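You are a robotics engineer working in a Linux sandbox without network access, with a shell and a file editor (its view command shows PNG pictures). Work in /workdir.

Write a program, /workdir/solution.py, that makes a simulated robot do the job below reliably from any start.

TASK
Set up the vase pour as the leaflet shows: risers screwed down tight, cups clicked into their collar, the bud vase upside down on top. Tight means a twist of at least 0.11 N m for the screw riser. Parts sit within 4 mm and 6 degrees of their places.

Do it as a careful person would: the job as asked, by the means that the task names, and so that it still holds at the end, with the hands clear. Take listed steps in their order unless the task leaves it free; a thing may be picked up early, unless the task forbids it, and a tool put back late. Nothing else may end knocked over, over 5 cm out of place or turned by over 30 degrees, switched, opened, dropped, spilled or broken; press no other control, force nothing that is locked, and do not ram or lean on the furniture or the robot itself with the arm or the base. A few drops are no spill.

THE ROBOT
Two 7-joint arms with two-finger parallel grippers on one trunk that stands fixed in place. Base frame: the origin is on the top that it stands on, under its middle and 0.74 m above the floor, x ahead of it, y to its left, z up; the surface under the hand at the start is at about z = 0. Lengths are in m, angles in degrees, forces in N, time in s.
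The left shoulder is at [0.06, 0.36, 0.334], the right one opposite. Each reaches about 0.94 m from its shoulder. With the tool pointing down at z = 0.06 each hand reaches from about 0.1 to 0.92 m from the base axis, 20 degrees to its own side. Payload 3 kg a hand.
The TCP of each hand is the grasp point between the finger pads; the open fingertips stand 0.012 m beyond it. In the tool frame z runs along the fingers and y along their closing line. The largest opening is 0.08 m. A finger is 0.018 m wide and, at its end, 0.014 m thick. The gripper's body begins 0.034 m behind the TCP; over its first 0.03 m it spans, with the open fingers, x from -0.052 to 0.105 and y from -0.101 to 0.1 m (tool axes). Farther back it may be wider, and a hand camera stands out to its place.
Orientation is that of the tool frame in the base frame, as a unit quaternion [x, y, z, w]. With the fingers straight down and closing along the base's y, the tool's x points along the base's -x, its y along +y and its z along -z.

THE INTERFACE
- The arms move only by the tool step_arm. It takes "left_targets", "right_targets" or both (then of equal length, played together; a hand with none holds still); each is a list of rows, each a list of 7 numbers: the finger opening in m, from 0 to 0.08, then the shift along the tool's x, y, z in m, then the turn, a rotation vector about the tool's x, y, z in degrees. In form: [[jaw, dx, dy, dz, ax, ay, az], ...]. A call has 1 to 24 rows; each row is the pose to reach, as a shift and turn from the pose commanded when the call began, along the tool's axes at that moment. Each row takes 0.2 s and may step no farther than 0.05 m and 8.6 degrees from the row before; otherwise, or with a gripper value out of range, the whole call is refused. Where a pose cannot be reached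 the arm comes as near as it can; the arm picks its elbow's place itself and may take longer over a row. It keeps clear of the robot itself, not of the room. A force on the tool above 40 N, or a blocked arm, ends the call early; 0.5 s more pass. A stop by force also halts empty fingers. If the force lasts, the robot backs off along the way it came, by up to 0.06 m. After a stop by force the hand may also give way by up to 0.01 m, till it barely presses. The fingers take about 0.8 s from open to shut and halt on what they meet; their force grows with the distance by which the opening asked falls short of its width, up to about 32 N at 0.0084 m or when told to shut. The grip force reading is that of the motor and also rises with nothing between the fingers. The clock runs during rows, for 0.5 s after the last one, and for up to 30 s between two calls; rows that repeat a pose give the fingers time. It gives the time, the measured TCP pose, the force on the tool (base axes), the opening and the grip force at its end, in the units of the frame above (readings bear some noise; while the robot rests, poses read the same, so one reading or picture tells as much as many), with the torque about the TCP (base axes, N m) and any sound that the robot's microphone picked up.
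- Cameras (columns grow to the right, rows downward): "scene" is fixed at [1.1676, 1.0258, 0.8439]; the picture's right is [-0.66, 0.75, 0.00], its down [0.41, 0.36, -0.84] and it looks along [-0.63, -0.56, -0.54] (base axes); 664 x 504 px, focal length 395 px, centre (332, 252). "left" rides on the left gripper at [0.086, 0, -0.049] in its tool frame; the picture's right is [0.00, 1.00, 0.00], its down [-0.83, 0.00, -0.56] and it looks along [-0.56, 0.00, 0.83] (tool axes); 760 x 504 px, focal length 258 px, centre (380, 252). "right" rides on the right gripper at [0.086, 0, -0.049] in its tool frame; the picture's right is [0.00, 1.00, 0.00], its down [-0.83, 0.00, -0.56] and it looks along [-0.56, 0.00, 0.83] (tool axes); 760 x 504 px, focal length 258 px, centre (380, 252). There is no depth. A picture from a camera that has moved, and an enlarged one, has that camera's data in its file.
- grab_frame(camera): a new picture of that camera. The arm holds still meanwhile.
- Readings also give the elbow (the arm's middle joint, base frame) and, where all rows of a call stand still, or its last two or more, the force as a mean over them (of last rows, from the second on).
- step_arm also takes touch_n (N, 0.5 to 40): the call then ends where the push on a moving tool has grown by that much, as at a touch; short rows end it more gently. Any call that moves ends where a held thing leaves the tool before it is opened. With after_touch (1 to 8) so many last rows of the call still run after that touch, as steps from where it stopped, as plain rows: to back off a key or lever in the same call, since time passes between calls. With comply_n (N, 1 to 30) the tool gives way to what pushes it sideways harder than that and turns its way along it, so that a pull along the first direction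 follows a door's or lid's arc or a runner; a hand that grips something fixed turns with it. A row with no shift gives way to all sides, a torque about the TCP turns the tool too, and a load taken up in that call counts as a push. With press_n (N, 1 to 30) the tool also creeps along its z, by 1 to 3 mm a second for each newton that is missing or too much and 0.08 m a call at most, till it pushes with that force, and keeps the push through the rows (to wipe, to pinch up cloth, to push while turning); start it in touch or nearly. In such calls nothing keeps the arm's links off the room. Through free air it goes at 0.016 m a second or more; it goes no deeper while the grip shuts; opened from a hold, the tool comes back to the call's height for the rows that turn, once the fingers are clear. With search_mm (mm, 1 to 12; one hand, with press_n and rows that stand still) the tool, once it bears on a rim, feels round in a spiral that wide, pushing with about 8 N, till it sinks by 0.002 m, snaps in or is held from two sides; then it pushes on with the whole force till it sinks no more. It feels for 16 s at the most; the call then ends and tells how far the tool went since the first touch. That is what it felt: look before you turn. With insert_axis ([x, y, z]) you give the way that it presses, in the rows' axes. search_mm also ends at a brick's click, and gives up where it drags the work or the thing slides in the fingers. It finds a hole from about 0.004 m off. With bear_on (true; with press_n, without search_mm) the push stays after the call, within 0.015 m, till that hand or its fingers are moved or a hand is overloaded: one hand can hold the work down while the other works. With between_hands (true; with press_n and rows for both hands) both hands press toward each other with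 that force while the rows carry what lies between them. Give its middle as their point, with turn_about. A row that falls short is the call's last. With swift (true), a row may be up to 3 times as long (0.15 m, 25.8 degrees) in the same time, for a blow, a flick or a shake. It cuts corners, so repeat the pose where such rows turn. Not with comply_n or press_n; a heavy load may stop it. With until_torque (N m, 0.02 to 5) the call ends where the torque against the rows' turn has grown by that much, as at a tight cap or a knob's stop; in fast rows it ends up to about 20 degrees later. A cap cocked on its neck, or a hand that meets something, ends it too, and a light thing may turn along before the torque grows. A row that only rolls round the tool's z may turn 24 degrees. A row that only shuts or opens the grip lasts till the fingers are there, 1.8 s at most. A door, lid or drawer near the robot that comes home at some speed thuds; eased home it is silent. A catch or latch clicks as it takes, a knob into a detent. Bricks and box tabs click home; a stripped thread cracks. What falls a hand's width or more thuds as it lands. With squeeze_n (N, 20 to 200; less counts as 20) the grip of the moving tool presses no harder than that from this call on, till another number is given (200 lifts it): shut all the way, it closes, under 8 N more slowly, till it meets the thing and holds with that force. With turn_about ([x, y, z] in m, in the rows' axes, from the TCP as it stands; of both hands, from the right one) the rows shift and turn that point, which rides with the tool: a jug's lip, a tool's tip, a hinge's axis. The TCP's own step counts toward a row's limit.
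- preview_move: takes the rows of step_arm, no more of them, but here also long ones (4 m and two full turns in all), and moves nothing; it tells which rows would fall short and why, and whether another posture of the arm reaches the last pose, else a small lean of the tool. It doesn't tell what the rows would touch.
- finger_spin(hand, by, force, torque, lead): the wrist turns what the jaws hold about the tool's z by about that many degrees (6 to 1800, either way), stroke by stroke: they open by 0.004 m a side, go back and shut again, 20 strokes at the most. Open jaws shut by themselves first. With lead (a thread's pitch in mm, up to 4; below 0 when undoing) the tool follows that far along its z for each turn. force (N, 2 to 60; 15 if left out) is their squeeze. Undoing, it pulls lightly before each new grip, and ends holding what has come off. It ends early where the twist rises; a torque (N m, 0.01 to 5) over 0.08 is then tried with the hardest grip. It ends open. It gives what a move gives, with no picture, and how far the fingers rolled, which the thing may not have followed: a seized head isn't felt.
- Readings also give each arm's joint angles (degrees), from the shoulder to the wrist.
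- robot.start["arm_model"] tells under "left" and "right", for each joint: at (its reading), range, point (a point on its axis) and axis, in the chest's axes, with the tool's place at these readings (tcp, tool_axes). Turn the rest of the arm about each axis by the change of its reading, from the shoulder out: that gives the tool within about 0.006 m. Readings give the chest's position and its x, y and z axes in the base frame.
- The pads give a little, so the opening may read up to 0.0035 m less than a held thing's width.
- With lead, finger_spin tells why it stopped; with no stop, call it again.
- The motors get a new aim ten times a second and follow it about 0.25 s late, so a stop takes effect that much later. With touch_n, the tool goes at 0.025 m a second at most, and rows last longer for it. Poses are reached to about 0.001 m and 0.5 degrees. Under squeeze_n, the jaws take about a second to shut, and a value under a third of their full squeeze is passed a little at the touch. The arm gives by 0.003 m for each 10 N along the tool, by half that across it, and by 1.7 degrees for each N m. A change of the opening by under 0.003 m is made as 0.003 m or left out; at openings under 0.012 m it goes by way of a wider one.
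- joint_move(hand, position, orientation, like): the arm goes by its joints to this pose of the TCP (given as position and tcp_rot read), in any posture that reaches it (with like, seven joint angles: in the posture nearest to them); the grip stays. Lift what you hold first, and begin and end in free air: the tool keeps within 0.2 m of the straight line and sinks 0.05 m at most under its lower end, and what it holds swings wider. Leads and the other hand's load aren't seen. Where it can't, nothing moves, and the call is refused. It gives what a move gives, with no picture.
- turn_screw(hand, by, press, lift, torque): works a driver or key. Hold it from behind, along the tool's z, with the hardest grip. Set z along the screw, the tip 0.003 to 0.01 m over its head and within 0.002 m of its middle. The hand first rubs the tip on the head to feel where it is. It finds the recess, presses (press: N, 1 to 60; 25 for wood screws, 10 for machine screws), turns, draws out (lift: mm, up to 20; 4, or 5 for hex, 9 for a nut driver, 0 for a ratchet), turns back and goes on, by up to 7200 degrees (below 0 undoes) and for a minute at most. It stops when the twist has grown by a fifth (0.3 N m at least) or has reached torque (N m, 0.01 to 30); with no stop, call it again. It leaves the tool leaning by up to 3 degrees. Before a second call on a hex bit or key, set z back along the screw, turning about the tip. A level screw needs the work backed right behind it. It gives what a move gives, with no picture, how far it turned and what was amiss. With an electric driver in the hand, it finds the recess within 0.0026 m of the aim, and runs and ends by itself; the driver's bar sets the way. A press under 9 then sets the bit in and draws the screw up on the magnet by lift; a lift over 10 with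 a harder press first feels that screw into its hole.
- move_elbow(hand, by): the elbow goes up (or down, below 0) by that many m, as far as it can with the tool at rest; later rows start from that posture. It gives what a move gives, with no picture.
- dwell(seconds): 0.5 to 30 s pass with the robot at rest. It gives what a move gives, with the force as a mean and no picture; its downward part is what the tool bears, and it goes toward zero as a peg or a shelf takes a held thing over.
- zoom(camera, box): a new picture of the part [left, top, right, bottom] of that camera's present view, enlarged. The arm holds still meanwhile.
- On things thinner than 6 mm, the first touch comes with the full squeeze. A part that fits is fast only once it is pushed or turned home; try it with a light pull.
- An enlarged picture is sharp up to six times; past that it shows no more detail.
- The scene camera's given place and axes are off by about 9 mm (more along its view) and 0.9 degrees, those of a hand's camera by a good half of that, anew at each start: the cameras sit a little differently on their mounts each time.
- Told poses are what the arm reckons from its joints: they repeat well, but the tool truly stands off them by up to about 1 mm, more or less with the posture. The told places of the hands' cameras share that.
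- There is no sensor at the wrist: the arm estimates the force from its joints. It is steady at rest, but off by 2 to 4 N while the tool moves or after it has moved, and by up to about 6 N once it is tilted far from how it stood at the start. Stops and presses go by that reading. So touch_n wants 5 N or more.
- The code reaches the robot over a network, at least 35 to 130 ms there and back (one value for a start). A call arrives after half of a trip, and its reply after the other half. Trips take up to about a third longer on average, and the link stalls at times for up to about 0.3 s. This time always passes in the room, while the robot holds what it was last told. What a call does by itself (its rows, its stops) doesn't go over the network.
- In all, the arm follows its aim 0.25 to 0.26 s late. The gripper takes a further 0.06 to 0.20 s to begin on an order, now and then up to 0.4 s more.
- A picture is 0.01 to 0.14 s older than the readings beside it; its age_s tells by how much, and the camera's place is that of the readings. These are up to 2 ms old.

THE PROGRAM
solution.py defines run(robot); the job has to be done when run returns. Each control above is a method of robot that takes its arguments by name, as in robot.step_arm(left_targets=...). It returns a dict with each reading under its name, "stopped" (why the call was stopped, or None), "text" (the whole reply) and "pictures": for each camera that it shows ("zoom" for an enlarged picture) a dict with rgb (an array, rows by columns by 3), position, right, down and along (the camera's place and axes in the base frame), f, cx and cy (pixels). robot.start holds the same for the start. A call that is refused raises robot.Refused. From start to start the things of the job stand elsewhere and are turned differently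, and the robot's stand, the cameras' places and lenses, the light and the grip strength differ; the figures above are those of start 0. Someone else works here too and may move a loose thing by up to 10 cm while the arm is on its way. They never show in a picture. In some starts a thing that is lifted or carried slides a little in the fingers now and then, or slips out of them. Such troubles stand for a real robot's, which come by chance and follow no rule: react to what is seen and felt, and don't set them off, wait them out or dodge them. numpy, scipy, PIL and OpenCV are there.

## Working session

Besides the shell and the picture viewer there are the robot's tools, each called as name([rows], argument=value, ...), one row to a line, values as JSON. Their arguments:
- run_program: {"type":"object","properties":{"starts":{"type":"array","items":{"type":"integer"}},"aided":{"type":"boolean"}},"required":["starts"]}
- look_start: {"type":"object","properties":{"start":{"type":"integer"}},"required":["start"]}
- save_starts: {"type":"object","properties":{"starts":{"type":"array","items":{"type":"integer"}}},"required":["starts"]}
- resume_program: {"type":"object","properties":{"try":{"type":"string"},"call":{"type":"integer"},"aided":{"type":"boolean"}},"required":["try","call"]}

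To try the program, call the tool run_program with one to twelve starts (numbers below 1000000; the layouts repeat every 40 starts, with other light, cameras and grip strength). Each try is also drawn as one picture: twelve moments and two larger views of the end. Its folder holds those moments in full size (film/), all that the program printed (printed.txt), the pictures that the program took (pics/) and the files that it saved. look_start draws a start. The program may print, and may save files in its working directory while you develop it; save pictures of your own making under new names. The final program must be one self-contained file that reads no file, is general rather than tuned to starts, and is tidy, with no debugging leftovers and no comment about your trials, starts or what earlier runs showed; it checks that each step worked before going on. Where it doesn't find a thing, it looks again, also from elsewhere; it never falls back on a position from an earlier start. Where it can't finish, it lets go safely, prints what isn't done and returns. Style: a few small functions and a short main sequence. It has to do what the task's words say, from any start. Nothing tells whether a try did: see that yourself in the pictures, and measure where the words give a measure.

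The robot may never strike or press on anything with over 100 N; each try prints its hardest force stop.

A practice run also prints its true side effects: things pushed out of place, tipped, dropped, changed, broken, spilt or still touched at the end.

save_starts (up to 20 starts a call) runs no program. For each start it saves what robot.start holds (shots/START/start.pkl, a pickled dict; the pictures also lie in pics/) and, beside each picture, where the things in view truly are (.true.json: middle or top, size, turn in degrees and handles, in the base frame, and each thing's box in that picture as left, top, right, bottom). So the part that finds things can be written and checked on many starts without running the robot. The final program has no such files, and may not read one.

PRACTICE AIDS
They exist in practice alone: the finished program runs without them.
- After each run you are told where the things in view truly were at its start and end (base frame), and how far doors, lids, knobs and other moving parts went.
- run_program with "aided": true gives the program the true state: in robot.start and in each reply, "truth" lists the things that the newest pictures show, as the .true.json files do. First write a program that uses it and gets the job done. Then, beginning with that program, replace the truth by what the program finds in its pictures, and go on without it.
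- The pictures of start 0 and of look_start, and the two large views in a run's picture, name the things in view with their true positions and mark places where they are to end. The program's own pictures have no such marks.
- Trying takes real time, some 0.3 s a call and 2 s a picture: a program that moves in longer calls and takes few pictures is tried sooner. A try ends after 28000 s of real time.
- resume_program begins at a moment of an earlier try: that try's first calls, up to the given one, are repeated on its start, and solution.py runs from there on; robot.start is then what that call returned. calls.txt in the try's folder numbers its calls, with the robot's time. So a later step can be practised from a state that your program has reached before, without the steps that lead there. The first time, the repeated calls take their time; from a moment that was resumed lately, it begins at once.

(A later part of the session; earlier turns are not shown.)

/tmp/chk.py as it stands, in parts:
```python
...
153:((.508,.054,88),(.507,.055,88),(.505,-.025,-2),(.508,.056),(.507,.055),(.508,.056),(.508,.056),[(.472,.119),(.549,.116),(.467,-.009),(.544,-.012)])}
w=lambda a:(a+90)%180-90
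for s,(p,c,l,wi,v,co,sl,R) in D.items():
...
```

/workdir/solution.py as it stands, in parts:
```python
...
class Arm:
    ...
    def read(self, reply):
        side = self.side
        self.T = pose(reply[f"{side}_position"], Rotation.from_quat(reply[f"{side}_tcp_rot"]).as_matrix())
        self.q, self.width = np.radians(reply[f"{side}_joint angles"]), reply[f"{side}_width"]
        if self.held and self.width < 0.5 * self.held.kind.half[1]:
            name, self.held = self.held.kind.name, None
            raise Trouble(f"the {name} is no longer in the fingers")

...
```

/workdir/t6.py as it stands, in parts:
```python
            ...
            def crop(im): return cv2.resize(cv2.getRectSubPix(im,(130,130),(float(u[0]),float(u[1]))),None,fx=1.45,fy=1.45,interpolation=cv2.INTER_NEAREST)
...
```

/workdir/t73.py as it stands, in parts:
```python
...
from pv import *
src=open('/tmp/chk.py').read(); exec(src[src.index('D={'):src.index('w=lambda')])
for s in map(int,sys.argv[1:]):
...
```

run_program(starts=[156,157,158,159,160,161,162,163,164,165,166,167], aided=false)

```text
start 156: the program ran to its end; ended at 1668 s after 617 calls; force stops 0; side effects: none; picture: runs/050_start156/film.png
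truly, at the start (base frame, m): drip pan middle [0.532, 0.014, 0.014], turned 101.0 degrees; white canvas middle [0.58, 0.3, 0.045], turned 90.0 degrees; pocket level middle [0.657, -0.194, 0.023], turned 143.0 degrees; wide cup middle [0.392, 0.253, 0.047], turned -131.0 degrees; bud vase middle [0.429, 0.379, 0.061], turned 5.0 degrees; screw riser middle [0.563, -0.251, 0.026], turned -137.0 degrees; screw riser middle [0.648, -0.336, 0.026], turned -128.0 degrees; screw riser middle [0.571, -0.407, 0.021], turned 21.0 degrees; screw riser middle [0.501, -0.27, 0.026], turned -96.0 degrees; cup collar middle [0.462, -0.403, 0.02], turned 122.0 degrees; slim cup middle [0.479, -0.208, 0.026], turned -116.0 degrees; parts board middle [0.53, 0.3, 0.025], turned 90.0 degrees; parts board middle [0.52, -0.285, 0.005], turned 93.0 degrees; leaflet middle [0.197, 0.079, 0.133], turned 91.0 degrees; paint-stained t-shirt middle [0.29, -0.535, 0.054], its own corners (two of the hem, then the upper outer ends) [[0.269, -0.629, 0.002], [0.273, -0.592, 0.001], [0.368, -0.634, 0.021], [0.306, -0.63, 0.002]], the middle of its top edge [0.289, -0.486, 0.099], 12% lying open
truly, at the end (base frame, m): drip pan middle [0.533, 0.015, 0.014], turned 98.0 degrees; white canvas middle [0.533, 0.016, 0.057], turned 98.0 degrees; pocket level middle [0.545, -0.064, 0.079], turned -172.0 degrees; wide cup middle [0.532, 0.016, 0.102], turned -133.0 degrees; bud vase middle [0.532, 0.015, 0.214], turned 160.0 degrees; screw riser middle [0.58, -0.043, 0.035], turned -139.0 degrees; screw riser middle [0.562, 0.084, 0.035], turned -106.0 degrees; screw riser middle [0.486, 0.073, 0.035], turned 29.0 degrees; screw riser middle [0.504, -0.054, 0.035], turned -131.0 degrees; cup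 collar middle [0.532, 0.016, 0.142], turned 107.0 degrees; slim cup middle [0.532, 0.016, 0.201], turned -150.0 degrees; paint-stained t-shirt middle [0.29, -0.535, 0.054], its own corners (two of the hem, then the upper outer ends) [[0.269, -0.629, 0.002], [0.273, -0.592, 0.001], [0.368, -0.634, 0.021], [0.306, -0.63, 0.002]], the middle of its top edge [0.289, -0.486, 0.099], 12% lying open; parts board middle [0.53, 0.3, 0.025], turned 90.0 degrees; parts board middle [0.52, -0.284, 0.005], turned 93.0 degrees
Setback: no room to handle the riser

start 157: the program ran to its end; ended at 1848 s after 685 calls; force stops 0; side effects: none; picture: runs/050_start157/film.png
truly, at the start (base frame, m): drip pan middle [0.51, 0.01, 0.014], turned 90.0 degrees; white canvas middle [0.58, 0.3, 0.045], turned 90.0 degrees; pocket level middle [0.6, -0.143, 0.008], turned 8.0 degrees; wide cup middle [0.379, 0.194, 0.043], turned -174.0 degrees; bud vase middle [0.429, 0.492, 0.028], turned 170.0 degrees; screw riser middle [0.68, -0.352, 0.024], turned -88.0 degrees; screw riser middle [0.602, -0.36, 0.026], turned -177.0 degrees; screw riser middle [0.493, -0.279, 0.026], turned 54.0 degrees; screw riser middle [0.688, -0.263, 0.021], turned 113.0 degrees; cup collar middle [0.452, -0.343, 0.022], turned 90.0 degrees; slim cup middle [0.455, -0.178, 0.026], turned -44.0 degrees; parts board middle [0.53, 0.3, 0.025], turned 90.0 degrees; parts board middle [0.527, -0.283, 0.005], turned 90.0 degrees; paint-stained t-shirt middle [0.29, -0.535, 0.054], its own corners (two of the hem, then the upper outer ends) [[0.269, -0.629, 0.002], [0.273, -0.592, 0.001], [0.368, -0.633, 0.021], [0.306, -0.63, 0.002]], the middle of its top edge [0.289, -0.486,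 0.099], 12% lying open; leaflet middle [0.223, -0.077, 0.133], turned 87.0 degrees
truly, at the end (base frame, m): drip pan middle [0.509, 0.005, 0.014], turned 86.0 degrees; white canvas middle [0.509, 0.005, 0.057], turned 87.0 degrees; pocket level middle [0.504, -0.076, 0.079], turned -4.0 degrees; wide cup middle [0.509, 0.005, 0.102], turned 136.0 degrees; bud vase middle [0.51, 0.004, 0.214], turned -153.0 degrees; screw riser middle [0.543, -0.062, 0.035], turned -122.0 degrees; screw riser middle [0.475, 0.071, 0.035], turned -156.0 degrees; screw riser middle [0.466, -0.057, 0.035], turned 13.0 degrees; screw riser middle [0.552, 0.066, 0.035], turned 155.0 degrees; cup collar middle [0.509, 0.005, 0.142], turned 114.0 degrees; slim cup middle [0.509, 0.005, 0.201], turned -137.0 degrees; paint-stained t-shirt middle [0.29, -0.535, 0.054], its own corners (two of the hem, then the upper outer ends) [[0.269, -0.629, 0.002], [0.273, -0.592, 0.001], [0.368, -0.633, 0.021], [0.306, -0.63, 0.002]], the middle of its top edge [0.289, -0.486, 0.099], 12% lying open; parts board middle [0.53, 0.3, 0.025], turned 90.0 degrees; parts board middle [0.527, -0.283, 0.005], turned 90.0 degrees
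Setback: the wide cup is in the way
Setback: no room to handle the level
Setback: no room to handle the level
Setback: the level has slid in the fingers
Setback: no room to handle the level
Setback: the collar has slid in the fingers
Setback: the right hand was held up
Setback: the collar is no longer in the fingers

start 158: the program ran to its end; ended at 1717 s after 647 calls; force stops 0; side effects: none; picture: runs/050_start158/film.png
truly, at the start (base frame, m): drip pan middle [0.527, -0.037, 0.014], turned 89.0 degrees; white canvas middle [0.594, 0.284, 0.045], turned 84.0 degrees; pocket level middle [0.493, -0.278, 0.023], turned 5.0 degrees; wide cup middle [0.436, 0.231, 0.047], turned -43.0 degrees; bud vase middle [0.331, 0.235, 0.052], turned 80.0 degrees; screw riser middle [0.464, -0.191, 0.017], turned 81.0 degrees; screw riser middle [0.622, -0.383, 0.026], turned -154.0 degrees; screw riser middle [0.645, -0.299, 0.026], turned 131.0 degrees; screw riser middle [0.547, -0.193, 0.017], turned -95.0 degrees; cup collar middle [0.497, -0.407, 0.022], turned -36.0 degrees; slim cup middle [0.556, -0.319, 0.026], turned -86.0 degrees; parts board middle [0.531, -0.326, 0.005], turned 95.0 degrees; paint-stained t-shirt middle [0.29, -0.585, 0.054], its own corners (two of the hem, then the upper outer ends) [[0.269, -0.679, 0.002], [0.273, -0.642, 0.001], [0.368, -0.683, 0.021], [0.306, -0.68, 0.002]], the middle of its top edge [0.289, -0.536, 0.099], 12% lying open; parts board middle [0.545, 0.289, 0.025], turned 84.0 degrees
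truly, at the end (base frame, m): drip pan middle [0.526, -0.039, 0.014], turned 87.0 degrees; white canvas middle [0.526, -0.04, 0.057], turned 87.0 degrees; pocket level middle [0.523, -0.12, 0.079], turned -3.0 degrees; wide cup middle [0.526, -0.039, 0.102], turned -72.0 degrees; bud vase middle [0.525, -0.038, 0.214], turned 40.0 degrees; screw riser middle [0.484, -0.101, 0.035], turned 0.0 degrees; screw riser middle [0.491, 0.027, 0.035], turned -151.0 degrees; screw riser middle [0.561, -0.105, 0.035], turned 166.0 degrees; screw riser middle [0.568, 0.022, 0.035], turned -44.0 degrees; cup collar middle [0.526, -0.039, 0.142], turned -34.0 degrees; slim cup middle [0.526, -0.039, 0.201], turned -150.0 degrees; paint-stained t-shirt middle [0.29, -0.585, 0.054], its own corners (two of the hem, then the upper outer ends) [[0.269, -0.679, 0.002], [0.273, -0.642, 0.001], [0.368, -0.683, 0.021], [0.306, -0.68, 0.002]], the middle of its top edge [0.289, -0.536, 0.099], 12% lying open; parts board middle [0.531, -0.326, 0.005], turned 95.0 degrees; parts board middle [0.545, 0.289, 0.025], turned 84.0 degrees
Setback: no room to handle the riser
Setback: no room to handle the riser
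Setback: no room to carry the canvas
Setback: the collar has moved

start 159: the program ran to its end; ended at 1540 s after 532 calls; force stops 0; side effects: none; picture: runs/050_start159/film.png
truly, at the start (base frame, m): drip pan middle [0.508, 0.013, 0.014], turned 89.0 degrees; white canvas middle [0.569, 0.324, 0.045], turned 99.0 degrees; pocket level middle [0.622, -0.2, 0.023], turned 152.0 degrees; wide cup middle [0.402, 0.284, 0.047], turned 53.0 degrees; bud vase middle [0.376, 0.402, 0.061], turned 159.0 degrees; screw riser middle [0.626, -0.338, 0.026], turned 144.0 degrees; screw riser middle [0.545, -0.325, 0.026], turned 52.0 degrees; screw riser middle [0.555, -0.387, 0.026], turned 176.0 degrees; screw riser middle [0.452, -0.293, 0.026], turned -31.0 degrees; cup collar middle [0.477, -0.381, 0.022], turned -22.0 degrees; slim cup middle [0.521, -0.229, 0.026], turned -172.0 degrees; parts board middle [0.529, -0.29, 0.005], turned 78.0 degrees; paint-stained t-shirt middle [0.29, -0.535, 0.054], its own corners (two of the hem, then the upper outer ends) [[0.269, -0.629, 0.002], [0.273, -0.592, 0.001], [0.368, -0.633, 0.021], [0.306, -0.63, 0.002]], the middle of its top edge [0.289, -0.486, 0.099], 12% lying open; parts board middle [0.52, 0.316, 0.025], turned 99.0 degrees; leaflet middle [0.249, -0.097, 0.133], turned 90.0 degrees
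truly, at the end (base frame, m): drip pan middle [0.505, 0.009, 0.014], turned 87.0 degrees; white canvas middle [0.505, 0.009, 0.057], turned 88.0 degrees; pocket level middle [0.501, -0.072, 0.079], turned 177.0 degrees; wide cup middle [0.504, 0.009, 0.102], turned 53.0 degrees; bud vase middle [0.506, 0.01, 0.214], turned 20.0 degrees; screw riser middle [0.469, 0.075, 0.035], turned -152.0 degrees; screw riser middle [0.54, -0.056, 0.035], turned -134.0 degrees; screw riser middle [0.463, -0.053, 0.035], turned -150.0 degrees; screw riser middle [0.546, 0.071, 0.035], turned -166.0 degrees; cup collar middle [0.504, 0.009, 0.142], turned -7.0 degrees; slim cup middle [0.504, 0.009, 0.201], turned -168.0 degrees; paint-stained t-shirt middle [0.29, -0.535, 0.054], its own corners (two of the hem, then the upper outer ends) [[0.269, -0.629, 0.002], [0.273, -0.592, 0.001], [0.368, -0.633, 0.021], [0.306, -0.63, 0.002]], the middle of its top edge [0.289, -0.486, 0.099], 12% lying open; parts board middle [0.52, 0.316, 0.025], turned 99.0 degrees; parts board middle [0.529, -0.29, 0.005], turned 78.0 degrees

start 160: the program ran to its end; ended at 1568 s after 531 calls; force stops 0; side effects: none; picture: runs/050_start160/film.png
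truly, at the start (base frame, m): drip pan middle [0.529, 0.01, 0.014], turned -153.0 degrees; white canvas middle [0.583, 0.303, 0.045], turned 88.0 degrees; pocket level middle [0.6, -0.212, 0.023], turned -173.0 degrees; wide cup middle [0.395, 0.333, 0.047], turned -55.0 degrees; bud vase middle [0.377, 0.509, 0.027], turned -168.0 degrees; screw riser middle [0.679, -0.376, 0.026], turned -74.0 degrees; screw riser middle [0.662, -0.277, 0.026], turned 133.0 degrees; screw riser middle [0.571, -0.392, 0.026], turned 23.0 degrees; screw riser middle [0.591, -0.274, 0.026], turned 149.0 degrees; cup collar middle [0.472, -0.364, 0.022], turned 97.0 degrees; slim cup middle [0.511, -0.241, 0.026], turned 176.0 degrees; parts board middle [0.533, 0.305, 0.025], turned 88.0 degrees; parts board middle [0.54, -0.295, 0.005], turned 97.0 degrees; leaflet middle [0.19, 0.039, 0.133], turned 82.0 degrees; paint-stained t-shirt middle [0.29, -0.535, 0.054], its own corners (two of the hem, then the upper outer ends) [[0.269, -0.629, 0.002], [0.273, -0.592, 0.001], [0.368, -0.634, 0.021], [0.306, -0.63, 0.002]], the middle of its top edge [0.289, -0.486, 0.099], 12% lying open
truly, at the end (base frame, m): drip pan middle [0.528, 0.008, 0.014], turned -156.0 degrees; white canvas middle [0.529, 0.008, 0.057], turned -155.0 degrees; pocket level middle [0.601, 0.041, 0.079], turned 114.0 degrees; wide cup middle [0.528, 0.009, 0.102], turned -25.0 degrees; bud vase middle [0.529, 0.009, 0.214], turned 120.0 degrees; screw riser middle [0.571, 0.069, 0.035], turned 179.0 degrees; screw riser middle [0.602, -0.001, 0.035], turned -165.0 degrees; screw riser middle [0.454, 0.016, 0.035], turned 16.0 degrees; screw riser middle [0.486, -0.054, 0.035], turned 18.0 degrees; cup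 collar middle [0.528, 0.009, 0.142], turned 113.0 degrees; slim cup middle [0.528, 0.009, 0.201], turned -165.0 degrees; paint-stained t-shirt middle [0.29, -0.535, 0.054], its own corners (two of the hem, then the upper outer ends) [[0.269, -0.629, 0.002], [0.273, -0.592, 0.001], [0.368, -0.634, 0.021], [0.306, -0.63, 0.002]], the middle of its top edge [0.289, -0.486, 0.099], 12% lying open; parts board middle [0.533, 0.305, 0.025], turned 88.0 degrees; parts board middle [0.54, -0.295, 0.005], turned 97.0 degrees

start 161: the program ran to its end; ended at 1649 s after 595 calls; force stops 0; side effects: none; picture: runs/050_start161/film.png
truly, at the start (base frame, m): drip pan middle [0.457, 0.027, 0.014], turned -167.0 degrees; white canvas middle [0.496, 0.344, 0.045], turned 88.0 degrees; pocket level middle [0.532, -0.183, 0.023], turned -169.0 degrees; wide cup middle [0.356, 0.268, 0.047], turned -174.0 degrees; bud vase middle [0.334, 0.379, 0.061], turned 11.0 degrees; screw riser middle [0.592, -0.302, 0.026], turned 114.0 degrees; screw riser middle [0.585, -0.244, 0.032], turned 101.0 degrees; screw riser middle [0.526, -0.332, 0.032], turned 101.0 degrees; screw riser middle [0.418, -0.184, 0.026], turned 2.0 degrees; cup collar middle [0.454, -0.391, 0.021], turned -75.0 degrees; slim cup middle [0.438, -0.266, 0.026], turned 77.0 degrees; parts board middle [0.478, -0.27, 0.005], turned 101.0 degrees; parts board middle [0.447, 0.347, 0.025], turned 88.0 degrees
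truly, at the end (base frame, m): drip pan middle [0.456, 0.025, 0.014], turned -169.0 degrees; white canvas middle [0.455, 0.027, 0.057], turned 10.0 degrees; pocket level middle [0.535, 0.041, 0.079], turned -80.0 degrees; wide cup middle [0.457, 0.028, 0.102], turned -142.0 degrees; bud vase middle [0.458, 0.027, 0.214], turned -158.0 degrees; screw riser middle [0.4, -0.024, 0.035], turned -164.0 degrees; screw riser middle [0.526, -0.001, 0.035], turned 87.0 degrees; cup collar middle [0.457, 0.028, 0.142], turned -78.0 degrees; slim cup middle [0.457, 0.028, 0.201], turned -178.0 degrees; paint-stained t-shirt middle [0.24, -0.535, 0.054], its own corners (two of the hem, then the upper outer ends) [[0.219, -0.629, 0.002], [0.223, -0.592, 0.001], [0.318, -0.633, 0.021], [0.256, -0.63, 0.002]], the middle of its top edge [0.239, -0.486, 0.099], 12% lying open; parts board middle [0.447, 0.347, 0.025], turned 88.0 degrees; parts board middle [0.478, -0.27, 0.005], turned 101.0 degrees
Setback: the riser is no longer in the fingers
Setback: no room to carry the canvas
Setback: the left hand was held up
Setback: the wide cup is no longer in the fingers

start 162: the program ran to its end; ended at 1849 s after 707 calls; force stops 0; side effects: none; picture: runs/050_start162/film.png
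truly, at the start (base frame, m): drip pan middle [0.572, 0.056, 0.014], turned 4.0 degrees; white canvas middle [0.634, 0.35, 0.045], turned 89.0 degrees; pocket level middle [0.626, -0.174, 0.023], turned 77.0 degrees; wide cup middle [0.485, 0.414, 0.047], turned -171.0 degrees; bud vase middle [0.369, 0.304, 0.052], turned -143.0 degrees; screw riser middle [0.694, -0.245, 0.026], turned -149.0 degrees; screw riser middle [0.699, -0.173, 0.026], turned -135.0 degrees; screw riser middle [0.636, -0.28, 0.032], turned 95.0 degrees; screw riser middle [0.524, -0.317, 0.026], turned 95.0 degrees; cup collar middle [0.535, -0.244, 0.022], turned 6.0 degrees; slim cup middle [0.511, -0.181, 0.067], turned 95.0 degrees; parts board middle [0.595, -0.213, 0.005], turned 95.0 degrees; parts board middle [0.584, 0.35, 0.025], turned 89.0 degrees; leaflet middle [0.258, 0.021, 0.133], turned 101.0 degrees; paint-stained t-shirt middle [0.34, -0.485, 0.054], its own corners (two of the hem, then the upper outer ends) [[0.319, -0.579, 0.002], [0.323, -0.542, 0.001], [0.418, -0.584, 0.021], [0.356, -0.58, 0.002]], the middle of its top edge [0.339, -0.436, 0.099], 12% lying open
truly, at the end (base frame, m): drip pan middle [0.574, 0.036, 0.014], turned 0.0 degrees; white canvas middle [0.574, 0.038, 0.057], turned 180.0 degrees; pocket level middle [0.494, 0.037, 0.079], turned 90.0 degrees; wide cup middle [0.574, 0.038, 0.102], turned 174.0 degrees; bud vase middle [0.573, 0.039, 0.214], turned -67.0 degrees; screw riser middle [0.638, -0.003, 0.035], turned -173.0 degrees; screw riser middle [0.51, -0.002, 0.035], turned 39.0 degrees; cup collar middle [0.574, 0.038, 0.142], turned -9.0 degrees; slim cup middle [0.574, 0.038, 0.201], turned 95.0 degrees; paint-stained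 t-shirt middle [0.34, -0.485, 0.054], its own corners (two of the hem, then the upper outer ends) [[0.319, -0.579, 0.002], [0.323, -0.542, 0.001], [0.418, -0.584, 0.021], [0.356, -0.58, 0.002]], the middle of its top edge [0.339, -0.436, 0.099], 12% lying open; parts board middle [0.584, 0.35, 0.025], turned 89.0 degrees; parts board middle [0.595, -0.213, 0.005], turned 95.0 degrees
Setback: the riser is no longer in the fingers
Setback: the riser is no longer in the fingers
Setback: no room to handle the riser
Setback: the riser is no longer in the fingers
Setback: no room to handle the riser
Setback: no room to handle the riser
Setback: no room to handle the riser

start 163: the program ran to its end; ended at 1590 s after 545 calls; force stops 0; side effects: none; picture: runs/050_start163/film.png
truly, at the start (base frame, m): drip pan middle [0.56, 0.06, 0.014], turned 90.0 degrees; white canvas middle [0.625, 0.354, 0.045], turned 89.0 degrees; pocket level middle [0.703, -0.217, 0.023], turned 128.0 degrees; wide cup middle [0.458, 0.293, 0.047], turned 174.0 degrees; bud vase middle [0.332, 0.343, 0.028], turned -166.0 degrees; screw riser middle [0.648, -0.109, 0.021], turned 173.0 degrees; screw riser middle [0.562, -0.228, 0.026], turned 45.0 degrees; screw riser middle [0.624, -0.244, 0.026], turned -103.0 degrees; screw riser middle [0.7, -0.315, 0.026], turned 8.0 degrees; cup collar middle [0.534, -0.309, 0.022], turned 96.0 degrees; slim cup middle [0.55, -0.143, 0.026], turned 47.0 degrees; parts board middle [0.575, 0.355, 0.025], turned 89.0 degrees; parts board middle [0.601, -0.241, 0.005], turned 96.0 degrees; paint-stained t-shirt middle [0.34, -0.485, 0.054], its own corners (two of the hem, then the upper outer ends) [[0.319, -0.579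, 0.002], [0.323, -0.542, 0.001], [0.418, -0.583, 0.021], [0.356, -0.58, 0.002]], the middle of its top edge [0.339, -0.436, 0.099], 12% lying open; leaflet middle [0.267, -0.043, 0.133], turned 80.0 degrees
truly, at the end (base frame, m): drip pan middle [0.559, 0.057, 0.014], turned 88.0 degrees; white canvas middle [0.559, 0.057, 0.057], turned 88.0 degrees; pocket level middle [0.556, -0.022, 0.079], turned 178.0 degrees; wide cup middle [0.56, 0.057, 0.102], turned 174.0 degrees; bud vase middle [0.559, 0.057, 0.214], turned -91.0 degrees; screw riser middle [0.595, -0.008, 0.035], turned -104.0 degrees; screw riser middle [0.518, -0.005, 0.035], turned 17.0 degrees; screw riser middle [0.6, 0.12, 0.035], turned 164.0 degrees; screw riser middle [0.523, 0.123, 0.035], turned -167.0 degrees; cup collar middle [0.56, 0.057, 0.142], turned 111.0 degrees; slim cup middle [0.56, 0.057, 0.201], turned 121.0 degrees; paint-stained t-shirt middle [0.34, -0.485, 0.054], its own corners (two of the hem, then the upper outer ends) [[0.319, -0.579, 0.002], [0.323, -0.542, 0.001], [0.418, -0.583, 0.021], [0.356, -0.58, 0.002]], the middle of its top edge [0.339, -0.436, 0.099], 12% lying open; parts board middle [0.575, 0.355, 0.025], turned 89.0 degrees; parts board middle [0.601, -0.241, 0.005], turned 96.0 degrees
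Setback: no room to handle the riser
Setback: no room to carry the canvas

start 164: the program ran to its end; ended at 1751 s after 619 calls; force stops 0; side effects: none; picture: runs/050_start164/film.png
truly, at the start (base frame, m): drip pan middle [0.546, 0.072, 0.014], turned 94.0 degrees; white canvas middle [0.639, 0.385, 0.045], turned 93.0 degrees; pocket level middle [0.694, -0.209, 0.023], turned 18.0 degrees; wide cup middle [0.377, 0.446, 0.038], turned 143.0 degrees; bud vase middle [0.455, 0.306, 0.061], turned -67.0 degrees; screw riser middle [0.695, -0.283, 0.026], turned 120.0 degrees; screw riser middle [0.634, -0.303, 0.026], turned 149.0 degrees; screw riser middle [0.56, -0.235, 0.026], turned 163.0 degrees; screw riser middle [0.598, -0.089, 0.017], turned -72.0 degrees; cup collar middle [0.671, -0.13, 0.022], turned 17.0 degrees; slim cup middle [0.539, -0.164, 0.026], turned -123.0 degrees; parts board middle [0.583, -0.241, 0.005], turned 106.0 degrees; parts board middle [0.589, 0.383, 0.025], turned 93.0 degrees; paint-stained t-shirt middle [0.34, -0.485, 0.054], its own corners (two of the hem, then the upper outer ends) [[0.319, -0.579, 0.002], [0.323, -0.542, 0.001], [0.418, -0.584, 0.021], [0.356, -0.58, 0.002]], the middle of its top edge [0.339, -0.436, 0.099], 12% lying open
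truly, at the end (base frame, m): drip pan middle [0.546, 0.067, 0.014], turned 89.0 degrees; white canvas middle [0.545, 0.068, 0.057], turned 89.0 degrees; pocket level middle [0.545, -0.012, 0.079], turned -1.0 degrees; wide cup middle [0.547, 0.067, 0.102], turned 128.0 degrees; bud vase middle [0.546, 0.067, 0.214], turned -110.0 degrees; screw riser middle [0.508, 0.131, 0.035], turned 179.0 degrees; screw riser middle [0.584, 0.002, 0.035], turned -97.0 degrees; screw riser middle [0.507, 0.003, 0.035], turned 180.0 degrees; screw riser middle [0.585, 0.13, 0.035], turned -97.0 degrees; cup collar middle [0.547, 0.067, 0.142], turned 15.0 degrees; slim cup middle [0.547, 0.067, 0.201], turned -149.0 degrees; paint-stained t-shirt middle [0.34, -0.485, 0.054], its own corners (two of the hem, then the upper outer ends) [[0.319, -0.579, 0.002], [0.323, -0.542, 0.001], [0.418, -0.584, 0.021], [0.356, -0.58, 0.002]], the middle of its top edge [0.339, -0.436, 0.099], 12% lying open; parts board middle [0.589, 0.383, 0.025], turned 93.0 degrees; parts board middle [0.583, -0.241, 0.005], turned 106.0 degrees
Setback: no room to handle the riser
Setback: the riser is no longer in the fingers
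Setback: no room to carry the canvas
Setback: the collar has slid in the fingers

start 165: the program ran to its end; ended at 1475 s after 482 calls; force stops 0; side effects: none; picture: runs/050_start165/film.png
truly, at the start (base frame, m): drip pan middle [0.547, -0.01, 0.014], turned -15.0 degrees; white canvas middle [0.585, 0.31, 0.045], turned 91.0 degrees; pocket level middle [0.6, -0.205, 0.023], turned -180.0 degrees; wide cup middle [0.329, 0.37, 0.038], turned -90.0 degrees; bud vase middle [0.439, 0.352, 0.061], turned 91.0 degrees; screw riser middle [0.689, -0.372, 0.023], turned -97.0 degrees; screw riser middle [0.671, -0.275, 0.026], turned 86.0 degrees; screw riser middle [0.633, -0.328, 0.026], turned -87.0 degrees; screw riser middle [0.593, -0.481, 0.017], turned 72.0 degrees; cup collar middle [0.49, -0.343, 0.022], turned -53.0 degrees; slim cup middle [0.499, -0.237, 0.026], turned -24.0 degrees; parts board middle [0.53, -0.28, 0.005], turned 90.0 degrees; paint-stained t-shirt middle [0.29, -0.535, 0.054], its own corners (two of the hem, then the upper outer ends) [[0.269, -0.629, 0.002], [0.273, -0.592, 0.001], [0.368, -0.633, 0.021], [0.306, -0.63, 0.002]], the middle of its top edge [0.289, -0.486, 0.099], 12% lying open; parts board middle [0.535, 0.309, 0.025], turned 91.0 degrees
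truly, at the end (base frame, m): drip pan middle [0.541, -0.016, 0.014], turned -17.0 degrees; white canvas middle [0.542, -0.016, 0.057], turned 164.0 degrees; pocket level middle [0.466, 0.008, 0.079], turned -107.0 degrees; wide cup middle [0.541, -0.016, 0.102], turned -90.0 degrees; bud vase middle [0.54, -0.016, 0.214], turned 74.0 degrees; screw riser middle [0.614, 0.002, 0.035], turned -166.0 degrees; screw riser middle [0.468, -0.033, 0.035], turned -91.0 degrees; screw riser middle [0.591, -0.071, 0.035], turned -101.0 degrees; screw riser middle [0.491, 0.04, 0.035], turned 137.0 degrees; cup collar middle [0.541, -0.016, 0.142], turned -38.0 degrees; slim cup middle [0.541, -0.016, 0.201], turned 39.0 degrees; paint-stained t-shirt middle [0.29, -0.535, 0.054], its own corners (two of the hem, then the upper outer ends) [[0.269, -0.629, 0.002], [0.273, -0.592, 0.001], [0.368, -0.633, 0.021], [0.306, -0.63, 0.002]], the middle of its top edge [0.289, -0.486, 0.099], 12% lying open; parts board middle [0.535, 0.309, 0.025], turned 91.0 degrees; parts board middle [0.53, -0.28, 0.005], turned 90.0 degrees

start 166: the program ran to its end; ended at 1508 s after 510 calls; force stops 0; side effects: none; picture: runs/050_start166/film.png
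truly, at the start (base frame, m): drip pan middle [0.571, -0.049, 0.014], turned -6.0 degrees; white canvas middle [0.646, 0.263, 0.045], turned 100.0 degrees; pocket level middle [0.557, -0.222, 0.023], turned -23.0 degrees; wide cup middle [0.483, 0.173, 0.047], turned 154.0 degrees; bud vase middle [0.363, 0.297, 0.028], turned 100.0 degrees; screw riser middle [0.658, -0.394, 0.026], turned 165.0 degrees; screw riser middle [0.697, -0.255, 0.026], turned -147.0 degrees; screw riser middle [0.626, -0.308, 0.026], turned -175.0 degrees; screw riser middle [0.698, -0.336, 0.026], turned 131.0 degrees; cup collar middle [0.566, -0.417, 0.022], turned -4.0 degrees; slim cup middle [0.55, -0.277, 0.026], turned 49.0 degrees; parts board middle [0.588, -0.333, 0.005], turned 75.0 degrees; paint-stained t-shirt middle [0.34, -0.585, 0.054], its own corners (two of the hem, then the upper outer ends) [[0.319, -0.679, 0.002], [0.323, -0.642, 0.001], [0.418, -0.683, 0.021], [0.356, -0.68, 0.002]], the middle of its top edge [0.339, -0.536, 0.099], 12% lying open; parts board middle [0.596, 0.254, 0.025], turned 100.0 degrees; leaflet middle [0.242, -0.034, 0.133], turned 109.0 degrees
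truly, at the end (base frame, m): drip pan middle [0.571, -0.055, 0.014], turned -9.0 degrees; white canvas middle [0.571, -0.056, 0.057], turned 172.0 degrees; pocket level middle [0.493, -0.043, 0.079], turned 82.0 degrees; wide cup middle [0.572, -0.055, 0.102], turned 154.0 degrees; bud vase middle [0.572, -0.055, 0.214], turned -46.0 degrees; screw riser middle [0.502, -0.084, 0.035], turned -103.0 degrees; screw riser middle [0.513, -0.008, 0.035], turned -152.0 degrees; screw riser middle [0.628, -0.103, 0.035], turned -106.0 degrees; screw riser middle [0.64, -0.027, 0.035], turned 59.0 degrees; cup collar middle [0.572, -0.055, 0.142], turned 11.0 degrees; slim cup middle [0.572, -0.055, 0.201], turned 165.0 degrees; paint-stained t-shirt middle [0.34, -0.585, 0.054], its own corners (two of the hem, then the upper outer ends) [[0.319, -0.679, 0.002], [0.323, -0.642, 0.001], [0.418, -0.683, 0.021], [0.356, -0.68, 0.002]], the middle of its top edge [0.339, -0.536, 0.099], 12% lying open; parts board middle [0.588, -0.333, 0.005], turned 75.0 degrees; parts board middle [0.596, 0.254, 0.025], turned 100.0 degrees
Setback: no room to handle the riser

start 167: the program ran to its end; ended at 1910 s after 770 calls; force stops 0; side effects: none; picture: runs/050_start167/film.png
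truly, at the start (base frame, m): drip pan middle [0.592, 0.062, 0.014], turned -24.0 degrees; white canvas middle [0.633, 0.35, 0.045], turned 91.0 degrees; pocket level middle [0.679, -0.212, 0.023], turned -50.0 degrees; wide cup middle [0.382, 0.379, 0.038], turned -105.0 degrees; bud vase middle [0.493, 0.301, 0.061], turned 6.0 degrees; screw riser middle [0.734, -0.357, 0.017], turned 77.0 degrees; screw riser middle [0.54, -0.134, 0.026], turned -163.0 degrees; screw riser middle [0.612, -0.284, 0.026], turned -150.0 degrees; screw riser middle [0.693, -0.29, 0.026], turned -170.0 degrees; cup collar middle [0.502, -0.295, 0.022], turned -33.0 degrees; slim cup middle [0.559, -0.221, 0.026], turned -122.0 degrees; parts board middle [0.583, 0.35, 0.025], turned 91.0 degrees; parts board middle [0.556, -0.23, 0.005], turned 86.0 degrees; paint-stained t-shirt middle [0.34, -0.485, 0.054], its own corners (two of the hem, then the upper outer ends) [[0.319, -0.579, 0.002], [0.323, -0.542, 0.001], [0.418, -0.583, 0.021], [0.356, -0.58, 0.002]], the middle of its top edge [0.339, -0.436, 0.099], 12% lying open; leaflet middle [0.278, 0.089, 0.133], turned 90.0 degrees
truly, at the end (base frame, m): drip pan middle [0.587, 0.057, 0.014], turned -27.0 degrees; white canvas middle [0.587, 0.059, 0.057], turned 153.0 degrees; pocket level middle [0.516, 0.095, 0.079], turned 63.0 degrees; wide cup middle [0.587, 0.059, 0.102], turned -151.0 degrees; bud vase middle [0.587, 0.059, 0.214], turned 129.0 degrees; screw riser middle [0.548, 0.12, 0.035], turned 101.0 degrees; screw riser middle [0.513, 0.052, 0.035], turned -160.0 degrees; screw riser middle [0.627, -0.006, 0.035], turned -12.0 degrees; screw riser middle [0.662, 0.062, 0.035], turned 159.0 degrees; cup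 collar middle [0.587, 0.059, 0.142], turned -32.0 degrees; slim cup middle [0.587, 0.059, 0.201], turned -150.0 degrees; paint-stained t-shirt middle [0.34, -0.485, 0.054], its own corners (two of the hem, then the upper outer ends) [[0.319, -0.579, 0.002], [0.323, -0.542, 0.001], [0.418, -0.583, 0.021], [0.356, -0.58, 0.002]], the middle of its top edge [0.339, -0.436, 0.099], 12% lying open; parts board middle [0.583, 0.35, 0.025], turned 91.0 degrees; parts board middle [0.556, -0.23, 0.005], turned 86.0 degrees
Setback: the riser is no longer in the fingers
Setback: the riser has slid in the fingers
Setback: the riser is no longer in the fingers
Setback: no room to handle the riser
Setback: no room to carry the canvas
Setback: the left hand was held up
```

```bash
cd /workdir && cmp solution.py /tmp/solution_v39.py && echo same && python3 - <<'EOF'
s=open('/tmp/chk.py').read()
new='''D={156:((.533,.015,98),(.533,.016,98),(.545,-.064,-172),(.532,.016),(.532,.015),(.532,.016),(.532,.016),[(.58,-.043),(.562,.084),(.486,.073),(.504,-.054)]),
157:((.509,.005,86),(.509,.005,87),(.504,-.076,-4),(.509,.005),(.51,.004),(.509,.005),(.509,.005),[(.543,-.062),(.475,.071),(.466,-.057),(.552,.066)]),
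158:((.526,-.039,87),(.526,-.04,87),(.523,-.12,-3),(.526,-.039),(.525,-.038),(.526,-.039),(.526,-.039),[(.484,-.101),(.491,.027),(.561,-.105),(.568,.022)]),
159:((.505,.009,87),(.505,.009,88),(.501,-.072,177),(.504,.009),(.506,.01),(.504,.009),(.504,.009),[(.469,.075),(.54,-.056),(.463,-.053),(.546,.071)]),
160:((.528,.008,-156),(.529,.008,-155),(.601,.041,114),(.528,.009),(.529,.009),(.528,.009),(.528,.009),[(.571,.069),(.602,-.001),(.454,.016),(.486,-.054)]),
161:((.456,.025,-169),(.455,.027,10),(.535,.041,-80),(.457,.028),(.458,.027),(.457,.028),(.457,.028),[(.4,-.024),(.526,-.001)]),
162:((.574,.036,0),(.574,.038,180),(.494,.037,90),(.574,.038),(.573,.039),(.574,.038),(.574,.038),[(.638,-.003),(.51,-.002)]),
163:((.559,.057,88),(.559,.057,88),(.556,-.022,178),(.56,.057),(.559,.057),(.56,.057),(.56,.057),[(.595,-.008),(.518,-.005),(.6,.12),(.523,.123)]),
164:((.546,.067,89),(.545,.068,89),(.545,-.012,-1),(.547,.067),(.546,.067),(.547,.067),(.547,.067),[(.508,.131),(.584,.002),(.507,.003),(.585,.13)]),
165:((.541,-.016,-17),(.542,-.016,164),(.466,.008,-107),(.541,-.016),(.54,-.016),(.541,-.016),(.541,-.016),[(.614,.002),(.468,-.033),(.591,-.071),(.491,.04)]),
166:((.571,-.055,-9),(.571,-.056,172),(.493,-.043,82),(.572,-.055),(.572,-.055),(.572,-.055),(.572,-.055),[(.502,-.084),(.513,-.008),(.628,-.103),(.64,-.027)]),
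167:((.587,.057,-27),(.587,.059,153),(.516,.095,63),(.587,.059),(.587,.059),(.587,.059),(.587,.059),[(.548,.12),(.513,.052),(.627,-.006),(.662,.062)])}
'''
exec(s[:s.index('D={')]+new+s[s.index('w=lambda'):])
from PIL import Image
import glob
ims=[Image.open(f).crop((140,700,420,920)).resize((350,275)) for f in sorted(glob.glob('runs/050_*/film.png'))]
m=Image.new('RGB',(1400,825))
ends=[Image.open(sorted(glob.glob(d+'/film/*.png'))[-1]).convert('RGB') for d in sorted(glob.glob('runs/050_*'))]
for k,im in enumerate(ends):
    w,h=im.size; m.paste(im.crop((int(w*.15),int(h*.2),int(w*.65),int(h*.72))).resize((350,275),Image.LANCZOS),(k%4*350,k//4*275))
m.save('m.png')
EOF
for d in runs/050_*; do echo -n "$(grep -c finger_spin $d/calls.txt) "; done; echo; grep -n -i -E "open\(|pickle|truth|aided|start [0-9]|trial|debug|TODO" solution.py; grep -n "print(" solution.py; grep -n "#" solution.py | cut -c1-170
```

```text
same
156 canvas 1.0/0° level 0.9/0° wide 1.4 (to canvas 1.0) vase 1.0 (to slim 1.0) risers 0.9
157 canvas 0.0/1° level 1.3/0° wide 0.0 (to canvas 0.0) vase 1.4 (to slim 1.4) risers 1.5
158 canvas 1.0/0° level 1.6/0° wide 0.0 (to canvas 1.0) vase 1.4 (to slim 1.4) risers 0.9
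159 canvas 0.0/1° level 1.1/0° wide 1.0 (to canvas 1.0) vase 1.4 (to slim 2.2) risers 1.5
160 canvas 1.0/1° level 0.5/0° wide 1.0 (to canvas 1.4) vase 1.4 (to slim 1.0) risers 1.6
161 canvas 2.2/-1° level 0.9/-1° wide 3.2 (to canvas 2.2) vase 2.8 (to slim 1.4) risers 1.0
162 canvas 2.0/0° level 1.0/0° wide 2.0 (to canvas 0.0) vase 3.2 (to slim 1.4) risers 1.1
163 canvas 0.0/0° level 1.0/0° wide 1.0 (to canvas 1.0) vase 0.0 (to slim 1.0) risers 1.2
164 canvas 1.4/0° level 1.1/0° wide 1.0 (to canvas 2.2) vase 0.0 (to slim 1.0) risers 1.4
165 canvas 1.0/1° level 1.6/0° wide 0.0 (to canvas 1.0) vase 1.0 (to slim 1.0) risers 1.4
166 canvas 1.0/1° level 1.1/1° wide 1.0 (to canvas 1.4) vase 1.0 (to slim 0.0) risers 1.4
167 canvas 2.0/0° level 1.7/0° wide 2.0 (to canvas 0.0) vase 2.0 (to slim 0.0) risers 1.2
12 12 12 12 12 12 12 12 12 12 12 12 
1171:            print("Looking again:", trouble)
1982:                print("Setback:", trouble)
1985:        print("Not done:", ", ".join(kind.name for kind in left_to_do(scene)))
34:# ---------------------------------------------------------------- geometry
121:# ---------------------------------------------------------------- arm kinematics
196:# ---------------------------------------------------------------- shapes
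272:# Each part is described the way up in which it is built in.
279:CANVAS = Kind("canvas", "white", slab(150, 100, 17, top=(202, 151.5)))  # Only its top face shows white.
295:# ---------------------------------------------------------------- cameras
459:# ---------------------------------------------------------------- finding things in pictures
622:# ---------------------------------------------------------------- watching what is held
626:LONG_SLIDE = 0.025  # How far a thing is taken to have sunk if none of the slides matches.
674:# ---------------------------------------------------------------- room to move
690:# The forearm from the wrist on: along its own axis, and along the wrist's axis, to which side it bulges.
828:# ---------------------------------------------------------------- the arms
954:                    self.move(stop, start=start)  # From the planned start, so that a half turn goes the checked way round.
1060:# ---------------------------------------------------------------- looking over the desk
1062:# Eye, yaw and pitch of the right hand's views; the left hand takes their mirror images.
1127:    scene.studs = sorted(STUDS, key=lambda stud: -apply(pan.T, stud)[1])  # Far ones first: no riser is carried over another.
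1236:# ---------------------------------------------------------------- picking and placing
1238:# Heights above a part's foot at which it is gripped from its top, and from its side.
1565:# ---------------------------------------------------------------- carrying the canvas between both hands
1569:# Ways to hold the corners, the safest first: the leans of the fingers, and how far their tips reach below the lower edge.
1702:# ---------------------------------------------------------------- the steps of the leaflet
1704:# What each part sits on, the height of its middle when it is set there, and how deep it then is in or over its seat.
1980:            except Exception as latest:  # Whatever it was, the next turn frees the hands and looks again.
```

View /workdir/m.png

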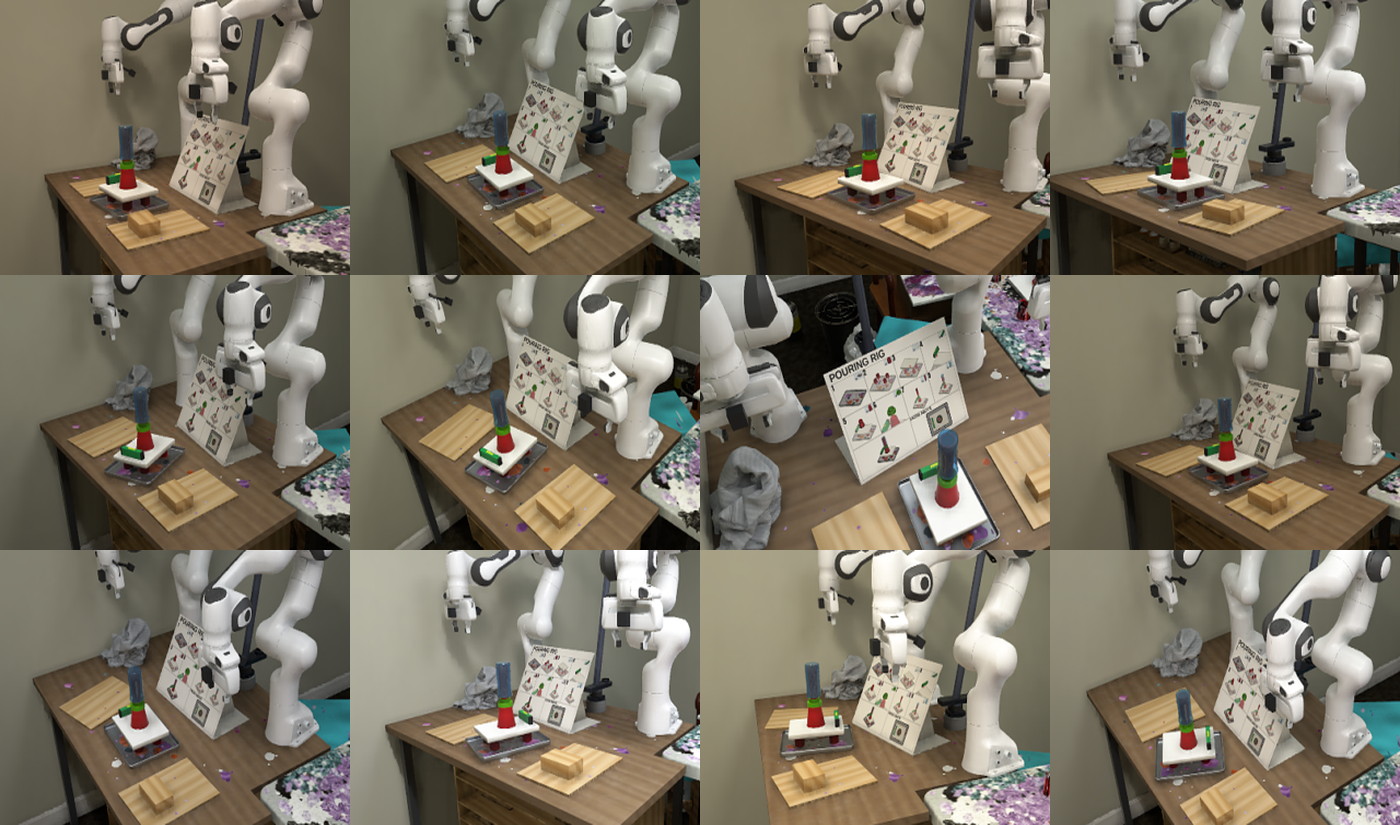

